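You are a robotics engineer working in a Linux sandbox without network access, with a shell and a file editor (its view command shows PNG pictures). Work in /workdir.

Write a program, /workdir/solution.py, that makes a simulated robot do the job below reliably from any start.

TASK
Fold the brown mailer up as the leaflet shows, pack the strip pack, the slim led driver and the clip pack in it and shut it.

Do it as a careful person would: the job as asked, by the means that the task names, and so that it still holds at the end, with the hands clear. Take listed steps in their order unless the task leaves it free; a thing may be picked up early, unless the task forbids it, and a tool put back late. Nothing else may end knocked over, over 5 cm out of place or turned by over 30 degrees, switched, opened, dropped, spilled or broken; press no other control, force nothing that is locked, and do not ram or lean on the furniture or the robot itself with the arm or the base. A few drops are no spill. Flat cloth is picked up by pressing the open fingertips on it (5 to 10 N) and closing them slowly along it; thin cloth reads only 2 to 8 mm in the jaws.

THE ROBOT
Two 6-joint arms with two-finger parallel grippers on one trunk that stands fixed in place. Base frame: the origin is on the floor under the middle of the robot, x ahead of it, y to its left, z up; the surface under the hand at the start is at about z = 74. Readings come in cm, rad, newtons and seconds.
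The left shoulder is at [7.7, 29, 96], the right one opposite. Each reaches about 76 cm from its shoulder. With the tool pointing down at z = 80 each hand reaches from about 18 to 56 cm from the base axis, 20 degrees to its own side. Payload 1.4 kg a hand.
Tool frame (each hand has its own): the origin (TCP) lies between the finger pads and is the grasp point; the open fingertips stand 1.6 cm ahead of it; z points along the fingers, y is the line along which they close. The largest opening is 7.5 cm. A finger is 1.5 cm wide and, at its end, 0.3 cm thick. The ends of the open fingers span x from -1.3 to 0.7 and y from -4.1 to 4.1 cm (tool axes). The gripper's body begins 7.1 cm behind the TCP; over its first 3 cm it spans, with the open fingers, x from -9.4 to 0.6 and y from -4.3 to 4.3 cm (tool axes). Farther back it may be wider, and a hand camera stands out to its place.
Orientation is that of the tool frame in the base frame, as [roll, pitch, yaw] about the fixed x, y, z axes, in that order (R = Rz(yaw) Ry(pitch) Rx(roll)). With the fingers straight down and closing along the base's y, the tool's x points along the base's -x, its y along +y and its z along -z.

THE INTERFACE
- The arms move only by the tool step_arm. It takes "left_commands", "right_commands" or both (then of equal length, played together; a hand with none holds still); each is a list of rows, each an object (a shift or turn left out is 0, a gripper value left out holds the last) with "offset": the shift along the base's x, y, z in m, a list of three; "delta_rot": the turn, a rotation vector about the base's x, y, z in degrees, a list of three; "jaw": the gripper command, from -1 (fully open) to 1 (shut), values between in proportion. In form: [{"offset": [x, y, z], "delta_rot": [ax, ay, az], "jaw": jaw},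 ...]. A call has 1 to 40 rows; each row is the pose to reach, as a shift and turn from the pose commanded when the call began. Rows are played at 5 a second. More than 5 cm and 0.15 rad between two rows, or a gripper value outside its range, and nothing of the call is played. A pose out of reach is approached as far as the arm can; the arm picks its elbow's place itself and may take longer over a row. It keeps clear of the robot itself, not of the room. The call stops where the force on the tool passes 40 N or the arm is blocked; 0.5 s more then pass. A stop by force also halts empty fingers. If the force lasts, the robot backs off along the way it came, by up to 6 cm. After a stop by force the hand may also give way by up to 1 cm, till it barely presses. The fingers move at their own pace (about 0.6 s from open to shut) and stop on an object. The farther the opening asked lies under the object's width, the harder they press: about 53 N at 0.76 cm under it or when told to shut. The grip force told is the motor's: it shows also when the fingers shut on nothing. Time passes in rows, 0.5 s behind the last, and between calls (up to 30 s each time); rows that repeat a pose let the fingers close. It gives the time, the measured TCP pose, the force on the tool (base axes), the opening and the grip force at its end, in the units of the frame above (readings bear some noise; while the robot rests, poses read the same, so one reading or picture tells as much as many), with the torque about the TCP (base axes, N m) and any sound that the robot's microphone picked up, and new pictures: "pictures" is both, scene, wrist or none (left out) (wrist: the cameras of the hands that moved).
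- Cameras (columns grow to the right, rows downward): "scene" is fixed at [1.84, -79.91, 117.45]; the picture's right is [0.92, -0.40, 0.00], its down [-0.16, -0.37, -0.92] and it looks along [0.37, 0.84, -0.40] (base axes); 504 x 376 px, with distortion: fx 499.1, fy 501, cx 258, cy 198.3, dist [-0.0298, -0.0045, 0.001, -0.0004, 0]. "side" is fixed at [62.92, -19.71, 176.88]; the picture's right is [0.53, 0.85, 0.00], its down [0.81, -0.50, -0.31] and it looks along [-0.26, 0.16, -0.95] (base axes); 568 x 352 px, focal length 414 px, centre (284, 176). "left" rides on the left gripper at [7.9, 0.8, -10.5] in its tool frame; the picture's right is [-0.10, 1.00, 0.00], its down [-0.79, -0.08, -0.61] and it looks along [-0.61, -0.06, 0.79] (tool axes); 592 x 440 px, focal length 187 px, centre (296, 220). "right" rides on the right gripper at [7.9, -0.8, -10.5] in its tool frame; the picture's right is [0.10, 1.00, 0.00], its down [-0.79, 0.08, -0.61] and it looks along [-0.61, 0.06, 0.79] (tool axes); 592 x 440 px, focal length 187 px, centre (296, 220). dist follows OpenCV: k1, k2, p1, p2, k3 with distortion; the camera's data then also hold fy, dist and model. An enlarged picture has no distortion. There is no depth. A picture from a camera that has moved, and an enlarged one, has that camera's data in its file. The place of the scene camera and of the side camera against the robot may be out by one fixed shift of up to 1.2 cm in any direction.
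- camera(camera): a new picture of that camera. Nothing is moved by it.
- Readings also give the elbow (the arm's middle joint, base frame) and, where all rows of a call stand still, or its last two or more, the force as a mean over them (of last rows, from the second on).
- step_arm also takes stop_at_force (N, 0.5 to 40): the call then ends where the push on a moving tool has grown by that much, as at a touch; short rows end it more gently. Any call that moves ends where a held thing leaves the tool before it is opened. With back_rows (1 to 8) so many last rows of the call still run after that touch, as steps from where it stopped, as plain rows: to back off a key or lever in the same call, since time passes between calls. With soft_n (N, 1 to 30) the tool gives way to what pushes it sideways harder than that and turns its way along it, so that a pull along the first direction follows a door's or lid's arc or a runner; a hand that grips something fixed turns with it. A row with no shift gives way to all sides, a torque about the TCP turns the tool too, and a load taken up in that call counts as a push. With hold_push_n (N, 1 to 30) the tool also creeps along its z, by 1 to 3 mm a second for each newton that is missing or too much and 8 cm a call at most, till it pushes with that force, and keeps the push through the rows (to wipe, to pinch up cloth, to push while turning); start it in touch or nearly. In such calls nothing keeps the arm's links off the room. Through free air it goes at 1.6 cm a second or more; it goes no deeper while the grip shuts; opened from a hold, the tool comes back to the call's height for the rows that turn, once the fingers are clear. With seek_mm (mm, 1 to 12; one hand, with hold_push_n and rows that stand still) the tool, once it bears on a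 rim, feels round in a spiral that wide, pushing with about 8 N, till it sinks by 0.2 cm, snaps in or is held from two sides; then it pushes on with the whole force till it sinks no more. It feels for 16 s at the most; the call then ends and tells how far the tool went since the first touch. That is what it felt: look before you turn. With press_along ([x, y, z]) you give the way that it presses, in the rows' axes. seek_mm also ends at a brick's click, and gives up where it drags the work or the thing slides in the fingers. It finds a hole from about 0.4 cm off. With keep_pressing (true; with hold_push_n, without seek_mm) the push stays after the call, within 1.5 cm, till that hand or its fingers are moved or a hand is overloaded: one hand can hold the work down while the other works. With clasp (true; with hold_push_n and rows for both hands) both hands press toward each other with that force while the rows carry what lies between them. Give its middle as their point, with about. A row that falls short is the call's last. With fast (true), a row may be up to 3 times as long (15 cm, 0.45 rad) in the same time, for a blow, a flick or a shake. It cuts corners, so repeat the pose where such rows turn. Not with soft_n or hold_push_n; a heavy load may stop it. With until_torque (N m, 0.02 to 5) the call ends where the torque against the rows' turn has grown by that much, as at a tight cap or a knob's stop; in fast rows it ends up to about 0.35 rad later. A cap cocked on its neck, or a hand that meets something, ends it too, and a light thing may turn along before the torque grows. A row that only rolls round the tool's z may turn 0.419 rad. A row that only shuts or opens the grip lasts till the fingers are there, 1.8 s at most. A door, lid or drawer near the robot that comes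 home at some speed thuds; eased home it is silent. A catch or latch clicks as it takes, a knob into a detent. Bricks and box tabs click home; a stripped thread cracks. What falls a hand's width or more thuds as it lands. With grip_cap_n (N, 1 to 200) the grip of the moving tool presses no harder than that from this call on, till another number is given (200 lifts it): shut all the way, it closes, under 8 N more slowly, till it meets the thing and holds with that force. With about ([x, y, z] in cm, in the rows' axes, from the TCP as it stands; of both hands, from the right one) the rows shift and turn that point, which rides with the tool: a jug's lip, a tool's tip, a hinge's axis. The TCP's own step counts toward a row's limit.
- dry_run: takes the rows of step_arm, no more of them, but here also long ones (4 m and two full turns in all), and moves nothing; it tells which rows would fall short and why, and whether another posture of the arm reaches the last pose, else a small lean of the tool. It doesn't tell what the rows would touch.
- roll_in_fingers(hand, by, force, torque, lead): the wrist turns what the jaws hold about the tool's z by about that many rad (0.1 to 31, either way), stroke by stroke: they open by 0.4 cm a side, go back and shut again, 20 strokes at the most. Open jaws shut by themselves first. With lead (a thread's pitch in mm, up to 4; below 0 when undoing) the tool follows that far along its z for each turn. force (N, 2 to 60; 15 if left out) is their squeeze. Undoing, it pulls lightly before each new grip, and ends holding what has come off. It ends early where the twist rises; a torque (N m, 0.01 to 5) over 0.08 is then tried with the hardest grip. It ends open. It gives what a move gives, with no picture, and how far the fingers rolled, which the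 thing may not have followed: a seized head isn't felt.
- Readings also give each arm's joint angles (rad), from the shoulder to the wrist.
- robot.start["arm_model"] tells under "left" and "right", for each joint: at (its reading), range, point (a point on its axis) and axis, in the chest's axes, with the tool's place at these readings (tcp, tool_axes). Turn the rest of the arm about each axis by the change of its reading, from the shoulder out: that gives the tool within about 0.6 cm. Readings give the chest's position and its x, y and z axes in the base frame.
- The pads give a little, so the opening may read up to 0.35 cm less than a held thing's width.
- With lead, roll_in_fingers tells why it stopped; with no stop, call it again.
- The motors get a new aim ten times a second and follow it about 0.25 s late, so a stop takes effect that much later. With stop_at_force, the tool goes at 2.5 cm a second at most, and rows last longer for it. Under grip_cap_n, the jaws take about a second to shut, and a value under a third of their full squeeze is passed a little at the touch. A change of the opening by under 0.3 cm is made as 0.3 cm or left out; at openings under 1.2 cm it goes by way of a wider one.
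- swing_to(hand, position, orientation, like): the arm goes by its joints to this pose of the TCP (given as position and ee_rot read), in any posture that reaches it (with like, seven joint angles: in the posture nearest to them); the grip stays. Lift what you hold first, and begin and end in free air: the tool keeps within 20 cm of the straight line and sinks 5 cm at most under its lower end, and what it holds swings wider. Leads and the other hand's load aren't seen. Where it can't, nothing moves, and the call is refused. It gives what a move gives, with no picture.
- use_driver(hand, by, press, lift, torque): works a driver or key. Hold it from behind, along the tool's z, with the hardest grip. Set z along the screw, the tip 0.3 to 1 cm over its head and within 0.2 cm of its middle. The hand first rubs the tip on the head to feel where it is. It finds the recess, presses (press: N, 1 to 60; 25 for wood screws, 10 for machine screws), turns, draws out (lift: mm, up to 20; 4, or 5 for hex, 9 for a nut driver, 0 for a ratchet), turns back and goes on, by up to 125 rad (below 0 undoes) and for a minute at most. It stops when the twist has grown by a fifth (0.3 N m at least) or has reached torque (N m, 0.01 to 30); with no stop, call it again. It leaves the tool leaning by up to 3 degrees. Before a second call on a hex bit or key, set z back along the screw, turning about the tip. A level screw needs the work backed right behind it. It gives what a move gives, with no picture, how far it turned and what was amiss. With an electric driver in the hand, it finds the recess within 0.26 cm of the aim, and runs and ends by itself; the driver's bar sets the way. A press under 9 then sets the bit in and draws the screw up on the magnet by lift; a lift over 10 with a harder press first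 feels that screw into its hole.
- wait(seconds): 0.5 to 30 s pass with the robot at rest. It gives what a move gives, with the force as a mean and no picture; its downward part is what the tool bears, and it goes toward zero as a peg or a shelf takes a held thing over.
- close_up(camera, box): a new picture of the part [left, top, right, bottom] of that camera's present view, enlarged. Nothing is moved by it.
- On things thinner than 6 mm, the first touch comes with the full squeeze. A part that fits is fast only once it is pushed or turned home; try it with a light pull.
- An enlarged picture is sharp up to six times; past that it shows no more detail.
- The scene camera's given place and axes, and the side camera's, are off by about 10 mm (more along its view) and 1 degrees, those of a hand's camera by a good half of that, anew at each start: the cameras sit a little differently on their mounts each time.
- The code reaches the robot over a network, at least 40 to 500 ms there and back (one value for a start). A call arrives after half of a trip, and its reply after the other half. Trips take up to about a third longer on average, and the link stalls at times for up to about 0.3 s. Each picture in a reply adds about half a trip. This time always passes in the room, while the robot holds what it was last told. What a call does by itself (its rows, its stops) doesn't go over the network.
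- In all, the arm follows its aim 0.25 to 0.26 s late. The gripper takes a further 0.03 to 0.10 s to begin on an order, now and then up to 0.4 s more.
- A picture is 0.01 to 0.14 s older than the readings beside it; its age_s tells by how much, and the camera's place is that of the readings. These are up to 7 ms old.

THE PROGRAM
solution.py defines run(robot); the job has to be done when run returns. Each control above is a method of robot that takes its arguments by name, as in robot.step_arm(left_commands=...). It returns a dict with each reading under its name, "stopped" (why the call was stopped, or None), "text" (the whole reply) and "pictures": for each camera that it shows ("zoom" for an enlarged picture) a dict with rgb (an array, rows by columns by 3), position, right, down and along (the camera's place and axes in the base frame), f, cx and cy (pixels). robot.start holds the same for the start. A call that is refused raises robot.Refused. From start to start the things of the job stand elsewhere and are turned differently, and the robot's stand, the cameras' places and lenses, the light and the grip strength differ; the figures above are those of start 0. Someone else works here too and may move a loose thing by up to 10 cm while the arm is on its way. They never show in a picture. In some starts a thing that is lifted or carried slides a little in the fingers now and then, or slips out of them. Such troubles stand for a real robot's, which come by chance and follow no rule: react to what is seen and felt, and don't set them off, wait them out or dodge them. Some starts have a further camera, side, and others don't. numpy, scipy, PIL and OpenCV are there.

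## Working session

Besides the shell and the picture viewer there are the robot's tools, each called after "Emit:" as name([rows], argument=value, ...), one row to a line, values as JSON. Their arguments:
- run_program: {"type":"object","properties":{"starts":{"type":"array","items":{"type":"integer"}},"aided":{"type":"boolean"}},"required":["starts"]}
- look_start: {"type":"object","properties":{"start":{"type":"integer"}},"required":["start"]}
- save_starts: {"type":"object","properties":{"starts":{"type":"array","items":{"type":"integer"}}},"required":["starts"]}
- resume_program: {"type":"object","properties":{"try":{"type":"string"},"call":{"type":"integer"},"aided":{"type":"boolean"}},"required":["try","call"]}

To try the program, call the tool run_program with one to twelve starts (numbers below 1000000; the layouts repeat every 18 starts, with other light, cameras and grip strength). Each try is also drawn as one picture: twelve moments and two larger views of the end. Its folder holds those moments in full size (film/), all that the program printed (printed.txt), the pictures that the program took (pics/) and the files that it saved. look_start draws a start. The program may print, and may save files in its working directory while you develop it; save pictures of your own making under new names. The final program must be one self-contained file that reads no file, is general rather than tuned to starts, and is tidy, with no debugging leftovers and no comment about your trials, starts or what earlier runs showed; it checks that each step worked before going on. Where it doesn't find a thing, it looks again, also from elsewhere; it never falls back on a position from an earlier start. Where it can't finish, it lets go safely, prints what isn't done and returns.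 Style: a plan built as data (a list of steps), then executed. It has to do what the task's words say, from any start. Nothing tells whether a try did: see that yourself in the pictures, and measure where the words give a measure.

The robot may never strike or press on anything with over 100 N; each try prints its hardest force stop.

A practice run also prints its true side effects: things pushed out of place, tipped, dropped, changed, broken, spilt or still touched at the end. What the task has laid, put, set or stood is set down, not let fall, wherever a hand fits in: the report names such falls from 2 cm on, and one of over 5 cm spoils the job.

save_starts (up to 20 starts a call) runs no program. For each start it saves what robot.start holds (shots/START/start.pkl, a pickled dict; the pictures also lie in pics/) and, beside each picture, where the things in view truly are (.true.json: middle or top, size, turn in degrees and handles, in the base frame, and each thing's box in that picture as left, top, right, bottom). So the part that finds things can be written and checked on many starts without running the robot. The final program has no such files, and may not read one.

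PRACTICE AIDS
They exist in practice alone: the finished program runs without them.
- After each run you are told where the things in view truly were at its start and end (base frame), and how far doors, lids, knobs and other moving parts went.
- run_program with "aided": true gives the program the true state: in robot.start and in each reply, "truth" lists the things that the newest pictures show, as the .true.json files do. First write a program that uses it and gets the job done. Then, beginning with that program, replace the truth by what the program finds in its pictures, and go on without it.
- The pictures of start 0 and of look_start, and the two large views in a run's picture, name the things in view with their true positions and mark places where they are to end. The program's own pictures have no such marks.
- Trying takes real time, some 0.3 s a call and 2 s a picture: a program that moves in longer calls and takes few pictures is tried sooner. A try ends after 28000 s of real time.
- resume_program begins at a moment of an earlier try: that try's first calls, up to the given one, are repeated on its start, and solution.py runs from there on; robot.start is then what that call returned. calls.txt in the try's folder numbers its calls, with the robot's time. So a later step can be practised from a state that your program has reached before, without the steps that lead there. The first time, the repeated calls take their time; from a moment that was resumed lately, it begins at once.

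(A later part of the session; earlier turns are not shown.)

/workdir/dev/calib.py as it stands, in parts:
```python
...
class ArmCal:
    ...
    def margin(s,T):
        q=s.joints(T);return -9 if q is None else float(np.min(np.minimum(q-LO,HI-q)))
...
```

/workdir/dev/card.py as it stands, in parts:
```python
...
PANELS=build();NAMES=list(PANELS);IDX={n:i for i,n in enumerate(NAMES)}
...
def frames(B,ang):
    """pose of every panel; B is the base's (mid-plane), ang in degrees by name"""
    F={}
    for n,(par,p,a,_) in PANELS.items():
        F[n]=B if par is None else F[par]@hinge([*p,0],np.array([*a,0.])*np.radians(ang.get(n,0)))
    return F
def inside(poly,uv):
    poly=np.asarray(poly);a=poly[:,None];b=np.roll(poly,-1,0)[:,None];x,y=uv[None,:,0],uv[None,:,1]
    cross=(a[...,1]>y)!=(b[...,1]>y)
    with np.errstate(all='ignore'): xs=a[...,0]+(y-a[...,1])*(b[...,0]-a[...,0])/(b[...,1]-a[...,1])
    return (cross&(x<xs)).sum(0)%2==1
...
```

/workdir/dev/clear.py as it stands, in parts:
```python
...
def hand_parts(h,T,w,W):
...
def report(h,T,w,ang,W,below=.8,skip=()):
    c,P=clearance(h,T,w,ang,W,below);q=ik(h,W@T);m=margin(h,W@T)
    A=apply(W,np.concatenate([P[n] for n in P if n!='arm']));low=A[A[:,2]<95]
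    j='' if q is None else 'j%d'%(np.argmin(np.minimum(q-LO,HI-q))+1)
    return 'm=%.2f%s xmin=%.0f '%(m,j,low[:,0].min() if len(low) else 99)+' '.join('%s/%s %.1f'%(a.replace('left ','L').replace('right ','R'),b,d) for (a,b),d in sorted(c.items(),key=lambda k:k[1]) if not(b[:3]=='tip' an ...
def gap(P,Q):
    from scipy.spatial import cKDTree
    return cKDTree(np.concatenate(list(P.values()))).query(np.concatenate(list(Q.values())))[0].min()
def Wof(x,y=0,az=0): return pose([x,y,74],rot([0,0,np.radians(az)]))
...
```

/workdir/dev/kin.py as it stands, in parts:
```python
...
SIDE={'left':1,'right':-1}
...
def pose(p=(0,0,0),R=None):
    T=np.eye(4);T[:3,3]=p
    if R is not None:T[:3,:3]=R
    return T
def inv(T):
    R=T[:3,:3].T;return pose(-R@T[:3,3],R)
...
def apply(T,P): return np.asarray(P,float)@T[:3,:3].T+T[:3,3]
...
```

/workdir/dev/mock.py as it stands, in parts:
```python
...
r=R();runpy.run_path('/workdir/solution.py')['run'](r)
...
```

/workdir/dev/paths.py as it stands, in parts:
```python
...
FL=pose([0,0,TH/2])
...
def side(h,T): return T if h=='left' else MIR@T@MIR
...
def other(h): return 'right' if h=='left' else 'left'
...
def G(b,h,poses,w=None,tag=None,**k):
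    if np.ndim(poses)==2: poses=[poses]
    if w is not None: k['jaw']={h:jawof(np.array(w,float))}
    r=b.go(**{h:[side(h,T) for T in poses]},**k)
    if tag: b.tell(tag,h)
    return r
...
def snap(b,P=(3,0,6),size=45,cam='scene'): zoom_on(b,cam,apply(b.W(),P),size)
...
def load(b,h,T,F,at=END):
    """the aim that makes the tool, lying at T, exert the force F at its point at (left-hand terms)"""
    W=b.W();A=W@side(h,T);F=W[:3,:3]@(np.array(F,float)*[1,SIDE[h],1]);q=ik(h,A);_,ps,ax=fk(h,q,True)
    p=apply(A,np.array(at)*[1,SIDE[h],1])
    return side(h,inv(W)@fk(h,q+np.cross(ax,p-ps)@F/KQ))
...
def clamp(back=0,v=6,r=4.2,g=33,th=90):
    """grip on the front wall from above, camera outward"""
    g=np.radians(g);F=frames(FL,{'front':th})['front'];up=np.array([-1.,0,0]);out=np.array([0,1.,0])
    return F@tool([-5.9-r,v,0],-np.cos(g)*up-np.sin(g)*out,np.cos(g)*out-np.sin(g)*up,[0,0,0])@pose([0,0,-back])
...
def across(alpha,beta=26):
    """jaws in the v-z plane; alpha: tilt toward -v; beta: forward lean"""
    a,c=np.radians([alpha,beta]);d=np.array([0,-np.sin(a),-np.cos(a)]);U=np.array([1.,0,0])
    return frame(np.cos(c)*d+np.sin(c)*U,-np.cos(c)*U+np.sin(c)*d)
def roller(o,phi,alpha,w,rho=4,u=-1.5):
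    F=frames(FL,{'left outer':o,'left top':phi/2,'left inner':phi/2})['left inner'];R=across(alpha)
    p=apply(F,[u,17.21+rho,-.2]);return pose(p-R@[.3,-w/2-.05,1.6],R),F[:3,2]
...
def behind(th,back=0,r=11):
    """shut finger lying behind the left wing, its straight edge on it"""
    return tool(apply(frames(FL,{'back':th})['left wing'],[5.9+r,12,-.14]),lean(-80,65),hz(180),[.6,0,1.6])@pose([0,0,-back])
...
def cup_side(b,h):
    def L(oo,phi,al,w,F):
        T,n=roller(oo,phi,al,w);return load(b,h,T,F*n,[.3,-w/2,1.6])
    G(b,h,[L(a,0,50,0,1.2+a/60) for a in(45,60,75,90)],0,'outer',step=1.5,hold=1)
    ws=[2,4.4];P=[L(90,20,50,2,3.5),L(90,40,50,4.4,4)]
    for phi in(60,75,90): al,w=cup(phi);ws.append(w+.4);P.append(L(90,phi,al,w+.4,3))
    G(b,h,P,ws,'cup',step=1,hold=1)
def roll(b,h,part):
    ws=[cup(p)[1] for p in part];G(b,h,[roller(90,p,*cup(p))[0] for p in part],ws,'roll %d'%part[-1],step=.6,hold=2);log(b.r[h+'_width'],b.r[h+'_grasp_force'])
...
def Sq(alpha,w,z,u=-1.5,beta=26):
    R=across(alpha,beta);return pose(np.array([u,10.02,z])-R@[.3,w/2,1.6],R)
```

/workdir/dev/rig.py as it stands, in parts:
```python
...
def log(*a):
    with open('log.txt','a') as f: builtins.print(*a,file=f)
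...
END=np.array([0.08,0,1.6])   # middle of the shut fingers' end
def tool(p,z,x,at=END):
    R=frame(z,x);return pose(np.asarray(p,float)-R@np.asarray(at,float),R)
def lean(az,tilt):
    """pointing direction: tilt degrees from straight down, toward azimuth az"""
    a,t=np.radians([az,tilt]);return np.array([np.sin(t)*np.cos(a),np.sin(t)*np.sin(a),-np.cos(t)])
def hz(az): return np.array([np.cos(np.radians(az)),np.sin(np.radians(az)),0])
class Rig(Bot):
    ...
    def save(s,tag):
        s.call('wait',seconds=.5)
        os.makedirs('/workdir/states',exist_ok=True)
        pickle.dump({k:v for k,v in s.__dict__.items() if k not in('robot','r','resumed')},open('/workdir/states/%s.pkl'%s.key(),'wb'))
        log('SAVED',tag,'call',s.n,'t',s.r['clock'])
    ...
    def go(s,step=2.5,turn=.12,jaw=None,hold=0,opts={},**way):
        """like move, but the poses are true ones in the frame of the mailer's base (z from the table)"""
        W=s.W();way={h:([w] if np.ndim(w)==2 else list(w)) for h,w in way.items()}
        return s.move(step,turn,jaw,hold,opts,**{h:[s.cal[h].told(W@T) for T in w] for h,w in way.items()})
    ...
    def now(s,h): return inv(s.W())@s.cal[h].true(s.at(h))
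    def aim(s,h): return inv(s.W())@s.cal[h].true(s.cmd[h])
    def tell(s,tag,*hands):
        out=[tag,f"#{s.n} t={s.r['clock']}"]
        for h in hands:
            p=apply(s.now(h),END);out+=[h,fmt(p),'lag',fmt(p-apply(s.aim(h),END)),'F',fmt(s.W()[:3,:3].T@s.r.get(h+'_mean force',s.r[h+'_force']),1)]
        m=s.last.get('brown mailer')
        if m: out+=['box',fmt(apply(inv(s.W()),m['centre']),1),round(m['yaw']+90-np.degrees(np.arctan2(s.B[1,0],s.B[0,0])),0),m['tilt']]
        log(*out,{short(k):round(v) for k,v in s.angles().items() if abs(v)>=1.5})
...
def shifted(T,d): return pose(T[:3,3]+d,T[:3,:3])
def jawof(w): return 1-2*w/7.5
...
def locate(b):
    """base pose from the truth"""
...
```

View /workdir/start0/pics/000_scene.png

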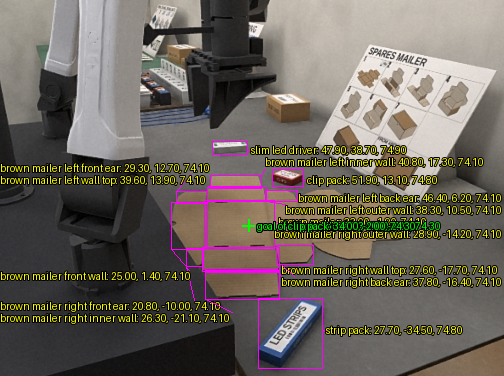

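```bash
cd /workdir && cat runs/058_start2/solution.py; cat runs/058_start2/log.txt | cut -c1-330; echo; cat runs/059_start2/log.txt | cut -c1-330; ls states | sort -n | tail -30 | cut -c1-60
```

```text
import sys;sys.path.insert(0,'/workdir/dev')
from paths import *
@guarded
def run(b):
    h='left';o=other(h);s=SIDE[h]
    say=lambda:log(b.r[h+'_width'],b.r[h+'_grasp_force'])
    raise_side(b,h);G(b,h,[roller(a,0,50,0)[0] for a in(70,50,30)]+[shifted(roller(25,0,50,0)[0],[0,5,3]),shifted(roller(25,0,50,0)[0],[0,5,12])],0,'back',step=2);locate(b)
    repush(b,h,72)
    G(b,h,[shifted(roller(25,0,50,0)[0],[0,5,12]),shifted(roller(25,0,50,0)[0],[0,5,3]),roller(25,0,50,0)[0]],0,'again',step=3)
    b.save('ready')
    cup_side(b,h)
    roll(b,h,(105,120,135))
    G(b,h,[Sq(15,4.6,1.6),Sq(8,4.2,1.0)],[4.6,4.2],'deep',step=.5,hold=2);say()
    for w in(2.5,1.8,1.1):
        G(b,h,Sq(2*(w-1),w,1.),w,'w %.1f'%w,step=.3,hold=3);say()
    G(b,h,Sq(0,1.1,.4),1.1,'down',hold=3,step=.3);say()
    G(b,h,Sq(0,1,1.),1.5,'ease',hold=4);G(b,h,Sq(0,1,1.),3,'open',hold=4);G(b,h,Sq(0,1,9.),3,'up');snap(b,(0,6,4));b.save('left side')
state off by [0.0, 0.02, 0.01, 0.02, -0.01, 0.02, 0.01]
resumed /workdir/states/222.7_38.38_15.65_83.17_33.62_-4.97_79.04.pkl
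under #90 t=227.8 left [-2.43, 22.4, 0.39] lag [0.07, 0.4, -0.51] F [0.5, 4.3, -1.5] box [0.1, -0.8, 1.3] -1.0 9 {'Rfe': 92, 'front': 80, 'Rbe': 91, 'Louter': 2, 'back': 74, 'Lfe': 92}
outer #92 t=232.6 left [-2.62, 9.92, 11.65] lag [-0.21, 0.14, -0.17] F [2.5, 2.2, -1.6] box [0.5, -0.3, 0.1] -1.0 0 {'Rfe': 92, 'Linner': 6, 'front': 89, 'Ltop': 7, 'Lfe': 92, 'Louter': 84, 'Rbe': 91, 'Lbe': 90}
back #93 t=236.8 left [-2.46, 25.38, 16.42] lag [-0.17, 0.08, -0.34] F [0.6, -0.4, -2.0] box [0.5, -0.3, 0.1] -1.0 0 {'Rfe': 92, 'front': 89, 'Rbe': 91, 'back': 75, 'Lfe': 92}
box at [40.6, -0.24] -2.3
behind #94 t=239.3 left [12.21, 12.15, 9.53] lag [-0.15, 0.08, 0.11] F [-0.7, 0.2, 2.8] box [-0.0, 0.0, 0.1] 0.0 0 {'Rfe': 92, 'front': 89, 'Lbe': 90, 'Rbe': 91, 'back': 75}
up #95 t=241.3 left [5.61, 12.1, 10.9] lag [0.01, 0.03, -0.24] F [1.7, 0.4, -1.7] box [-0.0, 0.0, 0.2] 0.0 0 {'Lwing': 8, 'Rfe': 92, 'front': 89, 'Lbe': 90, 'Rbe': 91, 'Louter': 39, 'Lfe': 92}
off #96 t=243.4 left [7.86, 19.21, 14.05] lag [-0.09, -0.01, -0.14] F [-4.3, -1.3, -0.1] box [-0.0, 0.0, 0.1] 0.0 0 {'Rfe': 92, 'front': 89, 'Rbe': 91, 'back': 92}
again #97 t=246.4 left [-2.33, 20.27, 4.88] lag [-0.05, -0.03, 0.12] F [-0.2, 0.2, 1.5] box [-0.0, 0.0, 0.1] 0.0 0 {'Rfe': 92, 'front': 89, 'Rbe': 91, 'Louter': 39, 'Lfe': 92, 'back': 92, 'Lbe': 90}
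SAVED ready call 98 t 247.6
outer #99 t=251.1 left [-2.47, 10.11, 11.29] lag [-0.05, 0.33, -0.53] F [0.5, 1.9, -2.3] box [0.2, -0.3, 0.2] -2.0 0 {'Linner': 3, 'Rfe': 92, 'front': 89, 'Ltop': 4, 'Lfe': 92, 'Louter': 86, 'Rbe': 91, 'Lwing': 4, 'Lbe': 90}
cup #100 t=254.1 left [-2.46, 7.85, 4.97] lag [-0.0, -0.53, 0.56] F [-0.2, 0.4, 1.4] box [0.2, -0.3, 0.1] -2.0 0 {'Lfe': 92, 'Ltop': 69, 'Louter': 90, 'Rfe': 91, 'Linner': 15, 'front': 89, 'Lbe': 93, 'Rbe': 91, 'Lwing': 4}
roll 135 #101 t=256.4 left [-2.32, 7.85, 3.88] lag [-0.03, -0.36, 0.23] F [-1.4, 0.9, 1.9] box [0.2, -0.3, 0.1] -2.0 0 {'Lfe': 92, 'Ltop': 76, 'Louter': 90, 'Linner': 56, 'Rfe': 91, 'front': 89, 'Lbe': 94, 'Rbe': 91, 'Lwing': 4}
4.0 0.3
deep #102 t=258.8 left [-2.16, 7.72, 1.51] lag [0.13, -0.23, 0.16] F [-2.1, 1.0, 2.8] box [0.2, -0.3, 0.1] -2.0 0 {'Lfe': 92, 'Linner': 73, 'Louter': 89, 'Rfe': 91, 'Ltop': 77, 'front': 89, 'Lbe': 90, 'Rbe': 91, 'back': 82}
4.03 0.8
w 2.5 #103 t=260.7 left [-2.16, 8.46, 1.21] lag [0.13, -0.31, 0.09] F [-1.5, 1.4, 2.2] box [0.2, -0.2, 0.1] -1.0 0 {'Lfe': 90, 'Linner': 89, 'Louter': 89, 'Rfe': 91, 'Ltop': 76, 'front': 89, 'Lbe': 89, 'Rbe': 91, 'back': 82}
2.54 0.6
w 1.8 #104 t=262.4 left [-2.19, 8.83, 1.16] lag [0.1, -0.29, 0.08] F [-2.5, 2.0, 2.4] box [0.2, -0.2, 0.1] -1.0 0 {'Lfe': 90, 'Louter': 89, 'Linner': 98, 'Rfe': 91, 'Ltop': 74, 'front': 89, 'Lbe': 90, 'Rbe': 91, 'back': 83}
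1.67 7.7
  note #105: ['stopped in row 3 (left hand): the held thing left the tool; the commanded pose is now the measured one']
  note #106: ['stopped in row 1 (left hand): the held thing left the tool; the commanded pose is now the measured one']
w 1.1 #107 t=267.1 left [-2.17, 9.21, 1.14] lag [0.12, -0.26, 0.08] F [-2.7, 1.6, 0.8] box [0.2, -0.2, 0.2] -1.0 0 {'Lfe': 90, 'Louter': 90, 'Linner': 108, 'Rfe': 91, 'Ltop': 69, 'front': 89, 'Lbe': 90, 'Rbe': 91, 'back': 83}
1.15 1.7
down #108 t=269.0 left [-2.18, 9.3, 0.67] lag [0.11, -0.17, 0.21] F [0.0, 0.1, 2.0] box [0.2, -0.2, 0.2] -1.0 0 {'Lfe': 90, 'Louter': 90, 'Linner': 110, 'Rfe': 91, 'Ltop': 69, 'front': 89, 'Lbe': 90, 'Rbe': 91, 'back': 83}
1.05 0.3
ease #109 t=270.7 left [-2.17, 9.29, 0.97] lag [0.12, -0.23, -0.08] F [0.1, -0.6, -2.2] box [0.3, -0.0, 0.2] -1.0 0 {'Lfe': 90, 'Louter': 90, 'Linner': 108, 'Rfe': 91, 'Ltop': 68, 'front': 89, 'Lbe': 90, 'Rbe': 91, 'back': 83}
open #110 t=272.6 left [-2.13, 9.31, 1.02] lag [0.15, -0.21, -0.03] F [2.1, -1.8, -1.5] box [0.3, -0.0, 0.2] -1.0 0 {'Lfe': 90, 'Louter': 89, 'Linner': 102, 'Rfe': 91, 'Ltop': 67, 'front': 89, 'Lbe': 89, 'Rbe': 91, 'back': 83}
up #111 t=274.2 left [-2.35, 9.47, 8.84] lag [-0.06, -0.05, -0.22] F [0.5, -0.3, -2.0] box [0.3, 0.3, 0.3] -1.0 1 {'Linner': 64, 'Rfe': 91, 'front': 88, 'Lfe': 89, 'Ltop': 43, 'Louter': 56, 'Lbe': 89, 'Rbe': 91, 'Lwing': 4}
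SAVED left side call 114 t 276.1

state off by [0.0, 0.0, 0.0, 0.0, -0.04, 0.02, 0.01]
resumed /workdir/states/247.6_38.46_21.43_80.24_33.81_-5.0_79.05.pkl
outer #99 t=251.1 left [-1.49, 10.17, 11.44] lag [0.01, 0.39, -0.39] F [-0.2, 0.7, -1.6] box [0.3, -0.5, 0.1] -2.0 0 {'Linner': 3, 'Rfe': 91, 'Ltop': 4, 'front': 89, 'Lfe': 92, 'Louter': 85, 'Rbe': 91, 'Lwing': 4, 'Lbe': 90}
cup #100 t=254.1 left [-1.54, 7.85, 4.97] lag [0.12, -0.57, 0.62] F [-0.3, 0.9, 1.1] box [0.3, -0.5, 0.1] -2.0 0 {'Lfe': 92, 'Ltop': 69, 'Louter': 90, 'Rfe': 91, 'Linner': 17, 'front': 89, 'Lbe': 94, 'Rbe': 91, 'Lwing': 4}
roll 135 #101 t=256.4 left [-1.12, 7.75, 3.93] lag [0.18, -0.48, 0.25] F [-0.5, 0.7, 1.8] box [0.3, -0.4, 0.1] -2.0 0 {'Lfe': 92, 'Ltop': 71, 'Louter': 90, 'Linner': 62, 'Rfe': 91, 'front': 89, 'Lbe': 94, 'Rbe': 91, 'Lwing': 4, 'back': 81}
3.97 1.0
deep #102 t=259.3 left [-1.01, 7.57, 1.59] lag [0.3, -0.38, 0.2] F [-2.2, 1.3, 2.6] box [0.3, -0.4, 0.1] -2.0 0 {'Lfe': 92, 'Linner': 79, 'Louter': 88, 'Rfe': 91, 'Ltop': 70, 'front': 89, 'Lbe': 89, 'Rbe': 91, 'back': 81}
4.31 0.4
w 2.5 #103 t=261.2 left [-1.05, 8.37, 1.3] lag [0.26, -0.41, 0.14] F [-2.3, 1.4, 2.4] box [0.3, -0.4, 0.1] -2.0 0 {'Lfe': 90, 'Linner': 96, 'Louter': 89, 'Rfe': 91, 'Ltop': 68, 'Lbe': 89, 'front': 89, 'Rbe': 91, 'back': 82}
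2.6 0.5
w 1.8 #104 t=262.9 left [-1.06, 8.69, 1.26] lag [0.24, -0.44, 0.14] F [-0.5, 1.0, 1.6] box [0.3, -0.4, 0.1] -2.0 0 {'Lfe': 90, 'Louter': 89, 'Linner': 102, 'Rfe': 91, 'Ltop': 69, 'Lbe': 89, 'front': 89, 'Rbe': 91, 'back': 82}
1.83 1.2
w 1.1 #105 t=265.2 left [-1.13, 9.11, 1.17] lag [0.17, -0.36, 0.07] F [0.7, -0.5, 1.2] box [0.3, -0.3, 0.1] -2.0 0 {'Lfe': 90, 'Louter': 90, 'Linner': 111, 'Rfe': 91, 'Ltop': 68, 'Lbe': 90, 'front': 89, 'Rbe': 91, 'back': 82}
1.08 1.2
down #106 t=267.1 left [-1.09, 9.11, 0.72] lag [0.21, -0.36, 0.23] F [0.2, 0.0, 3.5] box [0.3, -0.3, 0.1] -2.0 0 {'Lfe': 90, 'Louter': 90, 'Linner': 112, 'Rfe': 91, 'Ltop': 66, 'Lbe': 90, 'front': 89, 'Rbe': 91, 'back': 82}
1.08 0.8
ease #107 t=268.8 left [-1.23, 9.23, 0.92] lag [0.08, -0.29, -0.17] F [0.3, -0.7, -3.1] box [0.2, -0.2, 0.2] -1.0 0 {'Lfe': 90, 'Louter': 90, 'Linner': 111, 'Rfe': 91, 'Ltop': 65, 'Lbe': 90, 'front': 89, 'Rbe': 91, 'back': 82}
open #108 t=270.8 left [-1.26, 9.17, 0.96] lag [0.05, -0.35, -0.13] F [-0.0, -0.5, -1.3] box [0.2, -0.2, 0.1] -1.0 0 {'Lfe': 90, 'Louter': 89, 'Linner': 105, 'Rfe': 91, 'Ltop': 65, 'Lbe': 89, 'front': 89, 'Rbe': 91, 'back': 82}
up #109 t=272.3 left [-1.51, 9.47, 8.78] lag [-0.21, -0.05, -0.32] F [0.0, -0.8, -2.4] box [0.2, 0.3, 0.3] 0.0 1 {'Linner': 66, 'Rfe': 91, 'Ltop': 39, 'front': 89, 'Lfe': 90, 'Louter': 61, 'Lbe': 89, 'Rbe': 91, 'Lwing': 4}
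SAVED left side call 112 t 274.2
123.6_50.39_17.84_84.09_49.93_-17.83_83.85.pkl
126.9_51.54_17.91_84.02_51.05_-17.82_83.89.pkl
129.5_40.11_18.76_89.83_48.35_-4.58_76.23.pkl
135.1_40.07_18.75_89.84_47.58_-0.15_76.13.pkl
136.7_41.03_22.22_83.68_46.79_-1.52_76.11.pkl
146.9_32.4_4.92_79.58_48.79_-4.43_76.27.pkl
150.1_39.23_5.2_78.67_48.13_-21.73_87.21.pkl
152.7_40.48_4.62_80.41_48.1_-21.69_87.18.pkl
154.6_28.97_21.4_77.05_33.0_-0.93_75.99.pkl
156.4_34.39_5.41_78.97_48.06_-21.67_87.11.pkl
162.9_40.32_16.7_82.35_47.74_-0.12_76.14.pkl
166.7_40.59_17.35_83.15_39.45_-5.12_79.17.pkl
169.6_27.96_12.45_79.03_33.47_4.55_76.03.pkl
170.9_36.72_5.49_81.12_48.14_-2.29_76.17.pkl
179.0_40.92_12.13_78.91_40.33_-11.39_79.28.pkl
179.5_33.72_5.57_78.54_40.38_-16.52_83.38.pkl
194.9_46.06_2.87_79.25_43.73_-9.7_86.74.pkl
195.4_34.12_9.62_84.46_33.64_-5.12_79.04.pkl
196.1_44.2_15.8_83.22_33.0_-6.04_78.5.pkl
196.5_36.0_4.06_80.5_48.46_0.17_76.22.pkl
204.5_40.38_20.46_88.67_40.08_-5.29_78.82.pkl
222.7_38.38_15.65_83.17_33.62_-4.97_79.04.pkl
236.8_37.81_15.43_83.37_32.95_-5.49_78.79.pkl
245.8_47.21_19.99_88.39_33.0_-5.5_78.77.pkl
247.6_38.46_21.43_80.24_33.81_-5.0_79.05.pkl
262.2_36.34_7.99_80.33_32.86_-5.48_78.86.pkl
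273.6_36.06_21.11_81.01_44.97_-13.12_78.92.pkl
274.2_38.64_8.83_84.66_34.0_-4.78_79.16.pkl
276.1_38.11_8.86_84.71_34.2_-4.99_79.28.pkl
301.5_36.01_8.53_84.79_45.15_-13.2_79.08.pkl
```

```bash
cd /workdir && cat > tmp/tr2.py <<'E'
import sys,pickle,numpy as np
f=open('/workdir/runs/%s/trace.pkl'%sys.argv[1],'rb')
while True:
    try: n,c,r=pickle.load(f)
    except EOFError: break
    T={t['name'].replace('brown mailer ',''):t for t in r.get('truth',[])}
    out=[]
    for k in ('left back ear','right back ear','left wing','left lid wing','lid'):
        if k in T: out.append((k,T[k].get('axis'),T[k].get('pivot'),T[k].get('now')))
    print(n,r['clock'],T.get('back wall',{}).get('now'),out[:2])
E
python3 tmp/tr2.py 059_start2; python3 tmp/tr2.py 058_start2 | head -12
```

```text
99 251.1 None [('left back ear', [0.19, -0.01, 0.98], [48.1, 8.2, 77.5], 90.3), ('right back ear', [-0.19, 0.01, -0.98], [46.7, -10.7, 77.5], 90.7)]
100 254.1 None [('left back ear', [0.17, -0.01, 0.98], [48.1, 8.2, 77.5], 93.9), ('right back ear', [-0.17, 0.01, -0.98], [46.7, -10.7, 77.5], 90.7)]
101 256.4 80.9 [('left back ear', [0.16, -0.01, 0.99], [48.0, 8.3, 77.5], 94.0), ('right back ear', [-0.16, 0.01, -0.99], [46.6, -10.7, 77.5], 90.7)]
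102 259.3 81.2 [('left back ear', [0.15, -0.01, 0.99], [48.0, 8.3, 77.5], 89.2), ('right back ear', [-0.15, 0.01, -0.99], [46.6, -10.6, 77.5], 90.7)]
103 261.2 81.5 [('left back ear', [0.15, -0.01, 0.99], [47.9, 8.4, 77.5], 89.3), ('right back ear', [-0.15, 0.01, -0.99], [46.6, -10.6, 77.5], 90.7)]
104 262.9 81.8 [('left back ear', [0.14, -0.01, 0.99], [47.9, 8.4, 77.5], 89.4), ('right back ear', [-0.14, 0.01, -0.99], [46.6, -10.6, 77.5], 90.7)]
105 265.2 82.1 [('left back ear', [0.14, -0.01, 0.99], [47.8, 8.5, 77.5], 90.0), ('right back ear', [-0.14, 0.01, -0.99], [46.6, -10.5, 77.5], 90.7)]
106 267.1 82.4 [('left back ear', [0.13, -0.01, 0.99], [47.8, 8.5, 77.5], 89.8), ('right back ear', [-0.13, 0.01, -0.99], [46.6, -10.5, 77.5], 90.7)]
107 268.8 82.5 [('left back ear', [0.13, -0.01, 0.99], [47.6, 8.7, 77.6], 89.5), ('right back ear', [-0.13, 0.01, -0.99], [46.6, -10.3, 77.5], 90.7)]
108 270.8 82.5 [('left back ear', [0.13, -0.01, 0.99], [47.6, 8.7, 77.5], 89.4), ('right back ear', [-0.13, 0.01, -0.99], [46.6, -10.3, 77.5], 90.7)]
109 272.3 None [('left back ear', [0.13, -0.02, 0.99], [47.5, 9.3, 77.9], 89.0), ('right back ear', [-0.13, 0.02, -0.99], [46.7, -9.7, 77.6], 90.7)]
89 225.4 74.0 [('right back ear', [-0.47, 0.01, -0.88], [47.5, -9.6, 77.2], 90.8)]
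90 227.8 74.0 [('right back ear', [-0.43, 0.0, -0.9], [47.2, -10.4, 77.7], 90.8)]
91 229.1 74.7 [('left back ear', [0.26, -0.01, 0.96], [47.8, 8.9, 77.5], 90.3), ('right back ear', [-0.26, 0.01, -0.96], [47.0, -10.0, 77.5], 90.8)]
92 232.6 None [('left back ear', [0.26, -0.01, 0.96], [47.8, 8.9, 77.5], 90.3), ('right back ear', [-0.26, 0.01, -0.96], [47.0, -10.0, 77.5], 90.7)]
93 236.8 74.7 [('right back ear', [-0.26, 0.01, -0.96], [47.0, -10.0, 77.5], 90.7)]
94 239.3 74.7 [('left back ear', [0.26, -0.01, 0.96], [47.8, 9.0, 77.5], 90.3), ('right back ear', [-0.26, 0.01, -0.96], [47.0, -10.0, 77.5], 90.7)]
95 241.3 None [('left back ear', [-0.04, 0.0, 1.0], [46.7, 9.1, 77.6], 90.3), ('right back ear', [0.04, 0.0, -1.0], [46.0, -9.9, 77.6], 90.7)]
96 243.4 92.3 [('right back ear', [0.04, 0.0, -1.0], [46.0, -9.9, 77.6], 90.7), ('left lid wing', [-0.06, 0.0, 1.0], [46.2, 8.3, 86.4], 1.3)]
97 246.4 92.3 [('left back ear', [-0.04, 0.0, 1.0], [46.7, 9.1, 77.6], 90.3), ('right back ear', [0.04, 0.0, -1.0], [46.0, -9.9, 77.6], 90.7)]
99 251.1 None [('left back ear', [0.17, -0.01, 0.99], [47.9, 8.5, 77.5], 90.3), ('right back ear', [-0.17, 0.01, -0.99], [46.7, -10.5, 77.5], 90.7)]
100 254.1 None [('left back ear', [0.16, -0.01, 0.99], [47.8, 8.5, 77.5], 92.7), ('right back ear', [-0.16, 0.01, -0.99], [46.6, -10.4, 77.5], 90.7)]
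101 256.4 None [('left back ear', [0.14, -0.01, 0.99], [47.8, 8.5, 77.5], 94.4), ('right back ear', [-0.14, 0.01, -0.99], [46.6, -10.4, 77.5], 90.7)]
```

```bash
cd /workdir && cat >> dev/paths.py <<'E'
def behind2(th,back=0,r=5.3,v=7.3):
    """shut finger lying behind the back wall"""
    return tool(apply(frames(FL,{'back':th})['back'],[5.9+r,v,-.14]),lean(-100,68),hz(180),[.6,0,1.6])@pose([0,0,-back])
def ears2(back=0,u=1.,z=1.2,beta=35):
    """one grip on both ears"""
    return tool([u,9.49,z],lean(0,beta),hz(180))@pose([0,0,-back])
E
cat > tmp/t.py <<'E'
import sys;sys.path.insert(0,'/workdir/dev')
from paths import *
from clear import *
W=Wof(40,0,0)
A={'front':90,'back':90,**{h+' '+w+' ear':90 for h in SIDE for w in('front','back')}}
for th in(60,75,90):
  for bk in(0,7): print(th,bk,report('left',behind2(th,bk),0,{**A,'back':max(th,72)},W))
for beta in(30,35,40):
  for bk in(0,4,8): print(beta,bk,report('left',ears2(bk,beta=beta),3,A,W),gap(hand_parts('left',ears2(bk,beta=beta),3,W),hand_parts('right',side('right',clamp()),0,W)))
for z in(0,3,6,9): print(z,report('left',shifted(ears2(),[0,0,z]),3,A,W))
E
python3 tmp/t.py
```

```text
60 0 m=0.35j5 xmin=42 Lwing/rail 0.1 Lwing/fin- 0.6
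60 7 m=-9.00 xmin=43 
75 0 m=0.35j5 xmin=40 Lwing/fin- -0.1 Lwing/rail -0.1 back/tip- -0.0 back/fin- -0.0 back/tip+ 0.0 back/fin+ 0.1 lid/fin- 0.1 Lback ear/fin+ 0.1 Lback ear/fin- 0.1 lid/fin+ 0.7 Lwing/fin+ 0.7
75 7 m=-0.04j4 xmin=42 
90 0 m=0.35j5 xmin=39 back/tip+ 0.0 back/tip- 0.0 back/fin+ 0.1 back/fin- 0.1 Lback ear/fin+ 0.3 Lback ear/fin- 0.4 lid/fin- 0.4 Lwing/fin- 0.5 lid/fin+ 0.8
90 7 m=0.10j4 xmin=40 
30 0 m=0.97j3 xmin=25 lid/fin- 0.0 Lwing/fin+ 0.0 lid/rail 0.6 Lwing/rail 0.6 Lwing/fin- 0.6 5.948758944184255
30 4 m=0.93j3 xmin=23  5.944822502936681
30 8 m=0.91j3 xmin=21  6.158939229324623
35 0 m=0.88j3 xmin=25  5.909196619422503
35 4 m=0.83j3 xmin=22  6.094702418234008
35 8 m=0.80j3 xmin=20  6.097437709735608
40 0 m=0.80j3 xmin=24 Lfront ear/rail 0.4 6.280112418176973
40 4 m=0.74j3 xmin=22  6.093528847710992
40 8 m=0.70j3 xmin=19  6.1001858211557245
0 m=0.88j3 xmin=25 
3 m=0.91j3 xmin=25 
6 m=0.94j3 xmin=25 
9 m=0.99j3 xmin=25 
```

```bash
cd /workdir && cat >> dev/paths.py <<'E'
def repush(b,h,th0,top=87):
    G(b,h,[shifted(behind(th0-14,7),[-4,3,0]),behind(th0-14,6),behind(th0-14)],0,'behind',step=3)
    G(b,h,[behind(t) for t in(78,top)],0,'up',step=1.2,hold=1)
    G(b,h,[behind(80),behind(76),behind(76,8)],0,'off',step=2)
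def both_ears(b,h):
    G(b,h,[shifted(ears2(),[-3,7,9]),shifted(ears2(),[0,0,7])],3.5,step=3);G(b,h,ears2(),3.5,'astride',step=1.5,hold=1)
    G(b,h,ears2(),0,'ears',hold=3);log('width',b.r[h+'_width'])
def let_go(b,h,w=3,d=7):
    A=b.now(h);b.go(**{h:A},jaw={h:jawof(w)},hold=2);b.go(**{h:A@pose([0,0,-d])},step=3);b.tell('let go',h)
def raise_side(b,h):
    o=other(h);A=b.aim(o)
    def L(oo,phi,al,w,F):
        T,n=roller(oo,phi,al,w);return load(b,h,T,F*n,[.3,-w/2,1.6])
    S=lambda v,z:pose(np.array([-2.5,v,z])-across(50)@END,across(50))
    b.go(**{o:shifted(A,[0,0,2.5]),h:side(h,S(27,6))},jaw={h:1},step=3);b.tell('lifted',o)
    G(b,h,[S(26,.9),S(22,.9)],0,'under',step=1.3)
    b.go(**{o:A,h:side(h,roller(18,0,50,0)[0])},step=1)
    G(b,h,[L(a,0,50,0,1.2+a/60) for a in(30,45)],0,'outer',step=1.5)
E
cat > solution.py <<'E'
import sys;sys.path.insert(0,'/workdir/dev')
from paths import *
@guarded
def run(b):
    o='left';h=other(o)
    say=lambda:log(b.r[h+'_width'],b.r[h+'_grasp_force'])
    locate(b);repush(b,o,72);locate(b);both_ears(b,o);let_go(b,h);locate(b);snap(b,(0,0,4));b.save('ears held')
    raise_side(b,h);locate(b)
    cup_side(b,h)
    roll(b,h,(105,120,135))
    G(b,h,[Sq(15,4.6,1.6),Sq(8,4.2,1.0)],[4.6,4.2],'deep',step=.5,hold=2);say()
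    for w in(2.5,1.8,1.1):
        G(b,h,Sq(2*(w-1),w,1.),w,'w %.1f'%w,step=.3,hold=3);say()
    G(b,h,Sq(0,1.1,.4),1.1,'down',hold=3,step=.3);say()
    G(b,h,Sq(0,1,1.),1.5,'ease',hold=4);G(b,h,Sq(0,1,1.),3,'open',hold=4);G(b,h,Sq(0,1,9.),3,'up');snap(b,(0,-6,4));b.save('right side')
E
python3 dev/mock.py 222.7
```

```text
mock time 49 []
```

Emit:
resume_program(try="057_start2", call=88, aided=true)

```text
start 2: the program ran to its end; ended at 279 s after 30 calls; force stops 0; side effects: mailer left front ear is still touched; mailer left back ear is still touched; picture: runs/060_start2/film.png
truly, at the start (base frame, cm): brown mailer middle [36.3, 6.1, 74.1], turned -97.0 degrees; strip pack middle [26.1, -25.4, 74.8], turned -113.0 degrees; brown mailer inside top [36.7, 6.0, 74.3], turned -97.0 degrees; slim led driver middle [41.6, 39.9, 74.9], turned -89.0 degrees; clip pack middle [58.9, 34.8, 74.8], turned 174.0 degrees; brown mailer right front ear middle [25.9, -4.9, 74.1], turned to -0.0 degrees (shut 90.0, open 0.0); blue plug middle [26.3, 65.8, 74.7], turned -90.0 degrees; brown mailer right outer wall middle [34.8, -7.0, 74.1], turned to -0.0 degrees (shut 90.0, open 0.0); brown mailer right wall top middle [34.4, -10.7, 74.1], turned to 0.0 degrees (shut 90.0, open 0.0); brown mailer right inner wall middle [33.9, -14.3, 74.1], turned to 0.0 degrees (shut 90.0, open 0.0); brown mailer front wall middle [27.2, 7.1, 74.1], turned to 0.0 degrees (shut 90.0, open 0.0); blue test lead middle [40.7, 65.7, 74.3]; brown mailer right back ear middle [44.0, -7.0, 74.1], turned to 0.0 degrees (shut 90.0, open 0.0); brown mailer back wall middle [45.5, 5.0, 74.1], turned to -0.0 degrees (shut 90.0, open 0.0); brown mailer left front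 ear middle [28.7, 19.2, 74.1], turned to -0.0 degrees (shut 90.0, open 0.0); brown mailer right lid wing middle [53.3, -7.2, 74.1], turned to 0.0 degrees (shut 90.0, open 0.0)
truly, at the end (base frame, cm): brown mailer middle [40.1, 0.3, 74.2], turned -93.0 degrees; strip pack middle [25.9, -26.6, 74.8], turned -119.0 degrees; brown mailer inside top [40.5, 0.3, 74.3], turned -93.0 degrees; slim led driver middle [41.6, 39.9, 74.9], turned -89.0 degrees; clip pack middle [58.9, 34.8, 74.8], turned 174.0 degrees; brown mailer left front ear middle [37.3, 9.9, 77.4], turned to 91.8 degrees (shut 90.0, open 0.0); brown mailer left back ear middle [43.8, 9.6, 77.3], turned to 91.5 degrees (shut 90.0, open 0.0); brown mailer right inner wall middle [39.6, -10.8, 81.6], turned to 73.2 degrees (shut 90.0, open 0.0); brown mailer left outer wall middle [40.8, 13.5, 74.2], turned to 0.7 degrees (shut 90.0, open 0.0); brown mailer right wall top middle [39.5, -13.7, 79.9], turned to 29.9 degrees (shut 90.0, open 0.0); brown mailer right front ear middle [36.4, -9.0, 77.5], turned to 89.9 degrees (shut 90.0, open 0.0); brown mailer left wall top middle [40.9, 17.2, 74.2], turned to 0.0 degrees (shut 90.0, open 0.0); brown mailer right lid wing middle [45.4, -11.1, 86.7], turned to -1.5 degrees (shut 90.0, open 0.0); brown mailer right outer wall middle [39.6, -11.6, 76.9], turned to 51.6 degrees (shut 90.0, open 0.0); brown mailer right back ear middle [42.9, -9.3, 77.4], turned to 89.4 degrees (shut 90.0, open 0.0); brown mailer front wall middle [34.2, 0.6, 77.5], turned to 89.4 degrees (shut 90.0, open 0.0)
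truly, parts that move: brown mailer right front ear turns from 90 (shut) to 0 (open) degrees: -0 at the start, -0 to 91.5 on the way, 89.9 at the end; brown mailer right outer wall turns from 90 (shut) to 0 (open) degrees: -0 at the start, -0 to 90.5 on the way, 51.6 at the end; brown mailer right wall top turns from 90 (shut) to 0 (open) degrees: 0 at the start, 0 to 56.6 on the way, 29.9 at the end; brown mailer right inner wall turns from 90 (shut) to 0 (open) degrees: 0 at the start, 0 to 130.9 on the way, 73.2 at the end; brown mailer front wall turns from 90 (shut) to 0 (open) degrees: 0 at the start, 0 to 89.7 on the way, 89.4 at the end; brown mailer right back ear turns from 90 (shut) to 0 (open) degrees: 0 at the start, 0 to 90.9 on the way, 89.4 at the end; brown mailer back wall turns from 90 (shut) to 0 (open) degrees: -0 at the start, -0 to 91.5 on the way, 91.3 at the end; brown mailer left front ear turns from 90 (shut) to 0 (open) degrees: -0 at the start, -0 to 92.9 on the way, 91.8 at the end
```

```bash
cd /workdir && ./L 300; ./P zoom 2 1
```

```text
/workdir/runs/060_start2/
state off by [0.0, 0.02, 0.01, 0.02, -0.01, 0.02, 0.01]
resumed /workdir/states/222.7_38.38_15.65_83.17_33.62_-4.97_79.04.pkl
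box at [40.1, 0.1] -1.1
behind #89 t=226.4 left [12.2, 12.04, 9.63] lag [-0.16, -0.03, 0.21] F [-2.4, -0.5, 1.4] box [0.1, 0.0, 0.2] 0.0 0 {'Rfe': 92, 'front': 90, 'Lbe': 90, 'Rbe': 91, 'back': 74, 'Lfe': 92}
up #90 t=228.6 left [6.95, 11.99, 11.02] lag [-0.18, -0.09, -0.12] F [3.0, 0.6, -1.8] box [0.1, 0.0, 0.2] 0.0 0 {'Rfe': 92, 'front': 90, 'Rbe': 91, 'Lbe': 90, 'back': 92, 'Lfe': 92}
off #91 t=230.5 left [7.87, 19.18, 14.09] lag [-0.08, -0.04, -0.1] F [-3.2, -2.0, 0.4] box [0.1, 0.0, 0.2] 0.0 0 {'Rfe': 92, 'front': 90, 'Rbe': 91, 'back': 92, 'Lfe': 92}
box at [40.2, 0.08] -1.3
astride #93 t=236.2 left [0.89, 9.48, 1.2] lag [-0.11, -0.01, -0.0] F [-0.3, 0.5, 2.0] box [-0.0, 0.0, 0.1] -1.0 0 {'Lfe': 92, 'Lbe': 90, 'Rfe': 92, 'front': 90, 'Rbe': 91, 'back': 92}
ears #94 t=238.1 left [0.89, 9.5, 1.18] lag [-0.11, 0.01, -0.02] F [-0.7, 0.8, 2.6] box [-0.0, 0.0, 0.1] -1.0 0 {'Lfe': 90, 'Lbe': 90, 'Rfe': 92, 'front': 90, 'Rbe': 91, 'back': 92}
width 0.22
let go #96 t=240.8 right [-5.81, -9.1, 8.27] lag [0.07, -0.04, -0.38] F [-0.6, -0.2, -3.3] box [-0.0, 0.0, 0.1] -1.0 0 {'Lfe': 90, 'Lbe': 90, 'Rfe': 92, 'front': 90, 'back': 92, 'Rbe': 91}
box at [40.22, 0.08] -1.5
SAVED ears held call 99 t 242.7
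lifted #100 t=246.4 left [0.66, 9.6, 3.38] lag [-0.29, 0.1, -0.32] F [0.6, -0.6, -3.3] box [-0.2, 0.1, 2.2] -1.0 1 {'Lfe': 90, 'Lbe': 90, 'front': 90, 'back': 92}
under #101 t=249.0 right [-2.4, -22.2, 0.53] lag [0.1, -0.2, -0.37] F [0.2, -3.8, -2.7] box [-0.1, 1.2, 1.9] -1.0 2 {'Lfe': 92, 'Lbe': 91, 'front': 90, 'back': 91, 'Router': 2}
outer #103 t=252.2 right [-1.23, -17.93, 8.2] lag [0.11, -0.13, -0.26] F [2.3, -1.7, -3.6] box [0.1, 0.7, 0.2] -1.0 0 {'Lfe': 93, 'Lbe': 92, 'Rinner': 8, 'Rtop': 10, 'Router': 37, 'front': 90, 'back': 92}
box at [40.32, 0.8] -2.0
outer #104 t=255.2 right [-1.51, -9.93, 11.51] lag [-0.06, -0.15, -0.36] F [-2.3, -2.2, 1.0] box [-0.2, -0.1, 0.2] -1.0 0 {'Rinner': 6, 'Lfe': 92, 'Lbe': 92, 'Rtop': 7, 'Rwing': -2, 'Router': 86, 'Rfe': 91, 'Rbe': 91, 'front': 90}
cup #105 t=258.3 right [-1.33, -7.88, 4.83] lag [0.37, 0.59, 0.53] F [1.3, -0.2, 0.5] box [-0.2, -0.1, 0.1] -1.0 0 {'Rtop': 26, 'Lfe': 93, 'Router': 90, 'Rfe': 91, 'Lbe': 92, 'Rinner': 64, 'Rbe': 91, 'Rwing': -3, 'front': 90}
roll 135 #106 t=260.7 right [-1.21, -8.07, 3.67] lag [0.1, 0.16, -0.01] F [-2.1, -2.3, 2.0] box [-0.2, -0.0, 0.2] -1.0 0 {'Rinner': 109, 'Rtop': 25, 'Router': 90, 'Rfe': 91, 'Lfe': 93, 'Lbe': 92, 'Rbe': 91, 'front': 90, 'Rwing': -3}
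4.03 1.3
deep #107 t=263.0 right [-0.97, -7.91, 1.5] lag [0.33, 0.05, 0.11] F [-2.0, -2.6, 2.8] box [-0.2, -0.1, 0.1] -1.0 0 {'Rinner': 124, 'Router': 90, 'Rfe': 91, 'Lfe': 93, 'Lbe': 92, 'Rtop': 23, 'Rbe': 91, 'front': 90, 'back': 91}
4.09 1.3
w 2.5 #108 t=264.9 right [-0.94, -8.67, 1.2] lag [0.36, 0.1, 0.04] F [-2.0, -1.9, 1.9] box [-0.2, -0.1, 0.1] -1.0 0 {'Router': 90, 'Rinner': 131, 'Rfe': 90, 'Lfe': 93, 'Lbe': 92, 'Rtop': 32, 'Rbe': 90, 'front': 90, 'back': 91}
2.54 1.5
w 1.8 #109 t=266.6 right [-0.96, -9.1, 1.14] lag [0.34, 0.02, 0.02] F [-1.8, -2.5, 2.3] box [-0.2, -0.1, 0.1] -1.0 0 {'Router': 90, 'Rinner': 127, 'Rfe': 90, 'Lfe': 93, 'Lbe': 92, 'Rtop': 44, 'Rbe': 90, 'front': 90, 'back': 91}
1.64 6.7
  note #110: ['stopped in row 4 (right hand): the held thing left the tool; the commanded pose is now the measured one']
w 1.1 #111 t=269.7 right [-1.04, -9.5, 1.1] lag [0.26, -0.03, 0.01] F [2.6, 2.9, -0.7] box [-0.2, -0.2, 0.1] -1.0 0 {'Router': 90, 'Rinner': 121, 'Rfe': 90, 'Lfe': 92, 'Lbe': 92, 'Rtop': 56, 'Rbe': 90, 'front': 90, 'back': 91}
1.08 2.5
down #112 t=271.6 right [-1.05, -9.53, 0.8] lag [0.25, -0.06, 0.3] F [-0.7, -0.9, 4.7] box [-0.2, -0.2, 0.1] -1.0 0 {'Router': 90, 'Rinner': 121, 'Rfe': 90, 'Lfe': 92, 'Lbe': 92, 'Rbe': 90, 'Rtop': 57, 'front': 90, 'back': 91}
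1.08 2.0
ease #113 t=273.4 right [-1.11, -9.36, 0.96] lag [0.19, 0.16, -0.14] F [0.1, 0.2, -2.5] box [-0.2, -0.3, 0.2] -1.0 0 {'Router': 90, 'Rinner': 121, 'Rfe': 90, 'Lfe': 92, 'Lbe': 92, 'Rtop': 52, 'Rbe': 90, 'front': 90, 'back': 91}
open #114 t=275.3 right [-1.1, -9.34, 1.09] lag [0.2, 0.18, -0.01] F [1.4, 1.2, -0.7] box [-0.2, -0.3, 0.1] -1.0 0 {'Router': 90, 'Rfe': 90, 'Rinner': 119, 'Lfe': 92, 'Lbe': 92, 'Rtop': 47, 'Rbe': 90, 'front': 89, 'back': 91}
up #115 t=276.8 right [-1.46, -9.53, 8.9] lag [-0.16, -0.01, -0.2] F [2.1, 1.5, -1.5] box [-0.2, -0.5, 0.2] -1.0 0 {'Lfe': 92, 'Lbe': 92, 'Rinner': 74, 'Rtop': 30, 'Rfe': 90, 'Rwing': -2, 'Router': 52, 'Rbe': 89, 'front': 89}
SAVED right side call 118 t 278.8
['131_zoom.png', '152_zoom.png']
```

```bash
cd /workdir && cat > tmp/t.py <<'E'
import sys;sys.path.insert(0,'/workdir/dev')
from paths import *
from clear import *
W=Wof(40,0,0)
A={'front':90,'back':90,**{h+' '+w+' ear':90 for h in SIDE for w in('front','back')}}
def contact(T):
    P=hand_parts('left',T,0,W);Q=np.concatenate([P[k] for k in P if k[:3] in('tip','fin','rai')])
    for th in np.arange(100,60,-.25):
        F=frames(FL,{'back':th})
        for n in('left wing','lid'):
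            q=apply(inv(F[n]),Q);m=inside(PANELS[n][3],q[:,:2])&(q[:,2]>-.135)
            if m.any(): return th,n,fmt(q[m][0])
print(contact(behind(87)))
def behind(th,back=0,r=11,az=-80,v=12,tilt=65):
    return tool(apply(frames(FL,{'back':th})['left wing'],[5.9+r,v,-.14]),lean(az,tilt),hz(180),[.6,0,1.6])@pose([0,0,-back])
for az in(-80,-90,-95):
  for r,v in((11,12),(13,11.5),(15,7.5),(17.5,7.5)):
   for tilt in (65,80):
    f=lambda th,bk=0:behind(th,bk,r,az,v,tilt)
    print(az,r,v,tilt,contact(f(87)),[round(margin('left',W@f(*a)),2) for a in((87,0),(60,0),(60,7),(66,7))])
E
python3 tmp/t.py
```

```text
(np.float64(89.5), 'left wing', [18.9, 14.32, -0.13])
-80 11 12 65 (np.float64(89.5), 'left wing', [18.9, 14.32, -0.13]) [0.44, 0.44, 0.41, 0.41]
-80 11 12 80 (np.float64(89.25), 'left wing', [18.03, 14.5, -0.09]) [0.2, 0.2, 0.14, 0.14]
-80 13 11.5 65 (np.float64(89.5), 'left wing', [20.9, 14.48, -0.12]) [0.45, 0.44, 0.41, 0.41]
-80 13 11.5 80 (np.float64(89.5), 'left wing', [20.4, 14.53, -0.13]) [0.21, 0.21, 0.14, 0.14]
-80 15 7.5 65 (np.float64(90.75), 'left wing', [21.44, 14.44, -0.09]) [0.49, 0.48, 0.43, 0.43]
-80 15 7.5 80 (np.float64(91.5), 'left wing', [20.6, 14.46, -0.13]) [0.28, 0.27, 0.17, 0.17]
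-80 17.5 7.5 65 (np.float64(87.5), 'left wing', [23.52, 8.75, -0.1]) [0.49, 0.48, 0.43, 0.43]
-80 17.5 7.5 80 (np.float64(88.0), 'left wing', [23.19, 9.64, -0.09]) [0.28, 0.27, 0.18, 0.17]
-90 11 12 65 (np.float64(87.25), 'left wing', [18.04, 14.45, -0.13]) [0.4, 0.4, 0.1, 0.16]
-90 11 12 80 (np.float64(87.25), 'left wing', [18.05, 14.54, -0.13]) [0.14, 0.14, -9, -9]
-90 13 11.5 65 (np.float64(87.25), 'left wing', [20.29, 14.49, -0.13]) [0.4, 0.4, -0.06, 0.08]
-90 13 11.5 80 (np.float64(87.25), 'left wing', [20.24, 14.31, -0.13]) [0.14, 0.14, -9, -9]
-90 15 7.5 65 (np.float64(87.25), 'left wing', [22.42, 10.76, -0.13]) [0.42, 0.41, 0.1, 0.23]
-90 15 7.5 80 (np.float64(87.25), 'left wing', [22.42, 10.58, -0.13]) [0.17, 0.16, -9, 0.02]
-90 17.5 7.5 65 (np.float64(87.0), 'left wing', [23.53, 8.76, -0.13]) [0.42, 0.41, -9, -9]
-90 17.5 7.5 80 (np.float64(87.0), 'lid', [23.5, 8.09, -0.13]) [0.17, 0.16, -9, -9]
-95 11 12 65 (np.float64(87.0), 'left wing', [17.1, 11.91, -0.13]) [0.4, 0.23, -9, -9]
-95 11 12 80 (np.float64(87.0), 'left wing', [17.12, 11.96, -0.13]) [0.16, -9, -9, -9]
-95 13 11.5 65 (np.float64(87.0), 'left wing', [19.1, 11.41, -0.13]) [0.4, -9, -9, -9]
-95 13 11.5 80 (np.float64(87.0), 'left wing', [19.12, 11.46, -0.13]) [0.15, -9, -9, -9]
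-95 15 7.5 65 (np.float64(87.0), 'lid', [21.1, 7.41, -0.13]) [0.4, -9, -9, -9]
-95 15 7.5 80 (np.float64(87.0), 'lid', [21.12, 7.46, -0.13]) [0.14, -9, -9, -9]
-95 17.5 7.5 65 (np.float64(87.0), 'lid', [23.6, 7.41, -0.13]) [0.4, -9, -9, -9]
-95 17.5 7.5 80 (np.float64(87.0), 'lid', [23.62, 7.46, -0.13]) [0.14, -9, -9, -9]
```

```bash
cd /workdir && cat >> dev/paths.py <<'E'
def behind(th,back=0):
    return tool(apply(frames(FL,{'back':th})['lid'],[23.2,7.2,-.14]),lean(-82,62),hz(180),[.7,0,1.6])@pose([0,0,-back])
def repush(b,h,th0,top=87):
    G(b,h,[shifted(behind(th0-8,7),[-5,2,1]),behind(th0-8,5),behind(th0-8)],0,'behind',step=3)
    G(b,h,[behind(t) for t in(80,top)],0,'up',step=1.2,hold=1)
    G(b,h,[behind(83),behind(81),behind(81,7)],0,'off',step=2)
E
cat > solution.py <<'E'
import sys;sys.path.insert(0,'/workdir/dev')
from paths import *
@guarded
def run(b):
    o='left';h=other(o)
    say=lambda:log(b.r[h+'_width'],b.r[h+'_grasp_force'])
    locate(b);repush(b,o,72);locate(b);both_ears(b,o);let_go(b,h);locate(b);b.save('ears held')
    raise_side(b,h);locate(b)
    cup_side(b,h)
    roll(b,h,(105,120,135))
    G(b,h,[Sq(15,4.6,1.6),Sq(8,4.2,1.0)],[4.6,4.2],'deep',step=.5,hold=2);say();b.save('deep')
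    for w in(2.5,1.8,1.1):
        G(b,h,Sq(2*(w-1),w,1.),w,'w %.1f'%w,step=.3,hold=3);say()
    G(b,h,Sq(0,1.1,.4),1.1,'down',hold=3,step=.3);say()
    G(b,h,Sq(0,1,1.),1.5,'ease',hold=4);G(b,h,Sq(0,1,1.),3,'open',hold=4);G(b,h,Sq(0,1,9.),3,'up');snap(b,(0,-6,4));b.save('right side')
E
python3 dev/mock.py 222.7
```

```text
mock time 50 []
```

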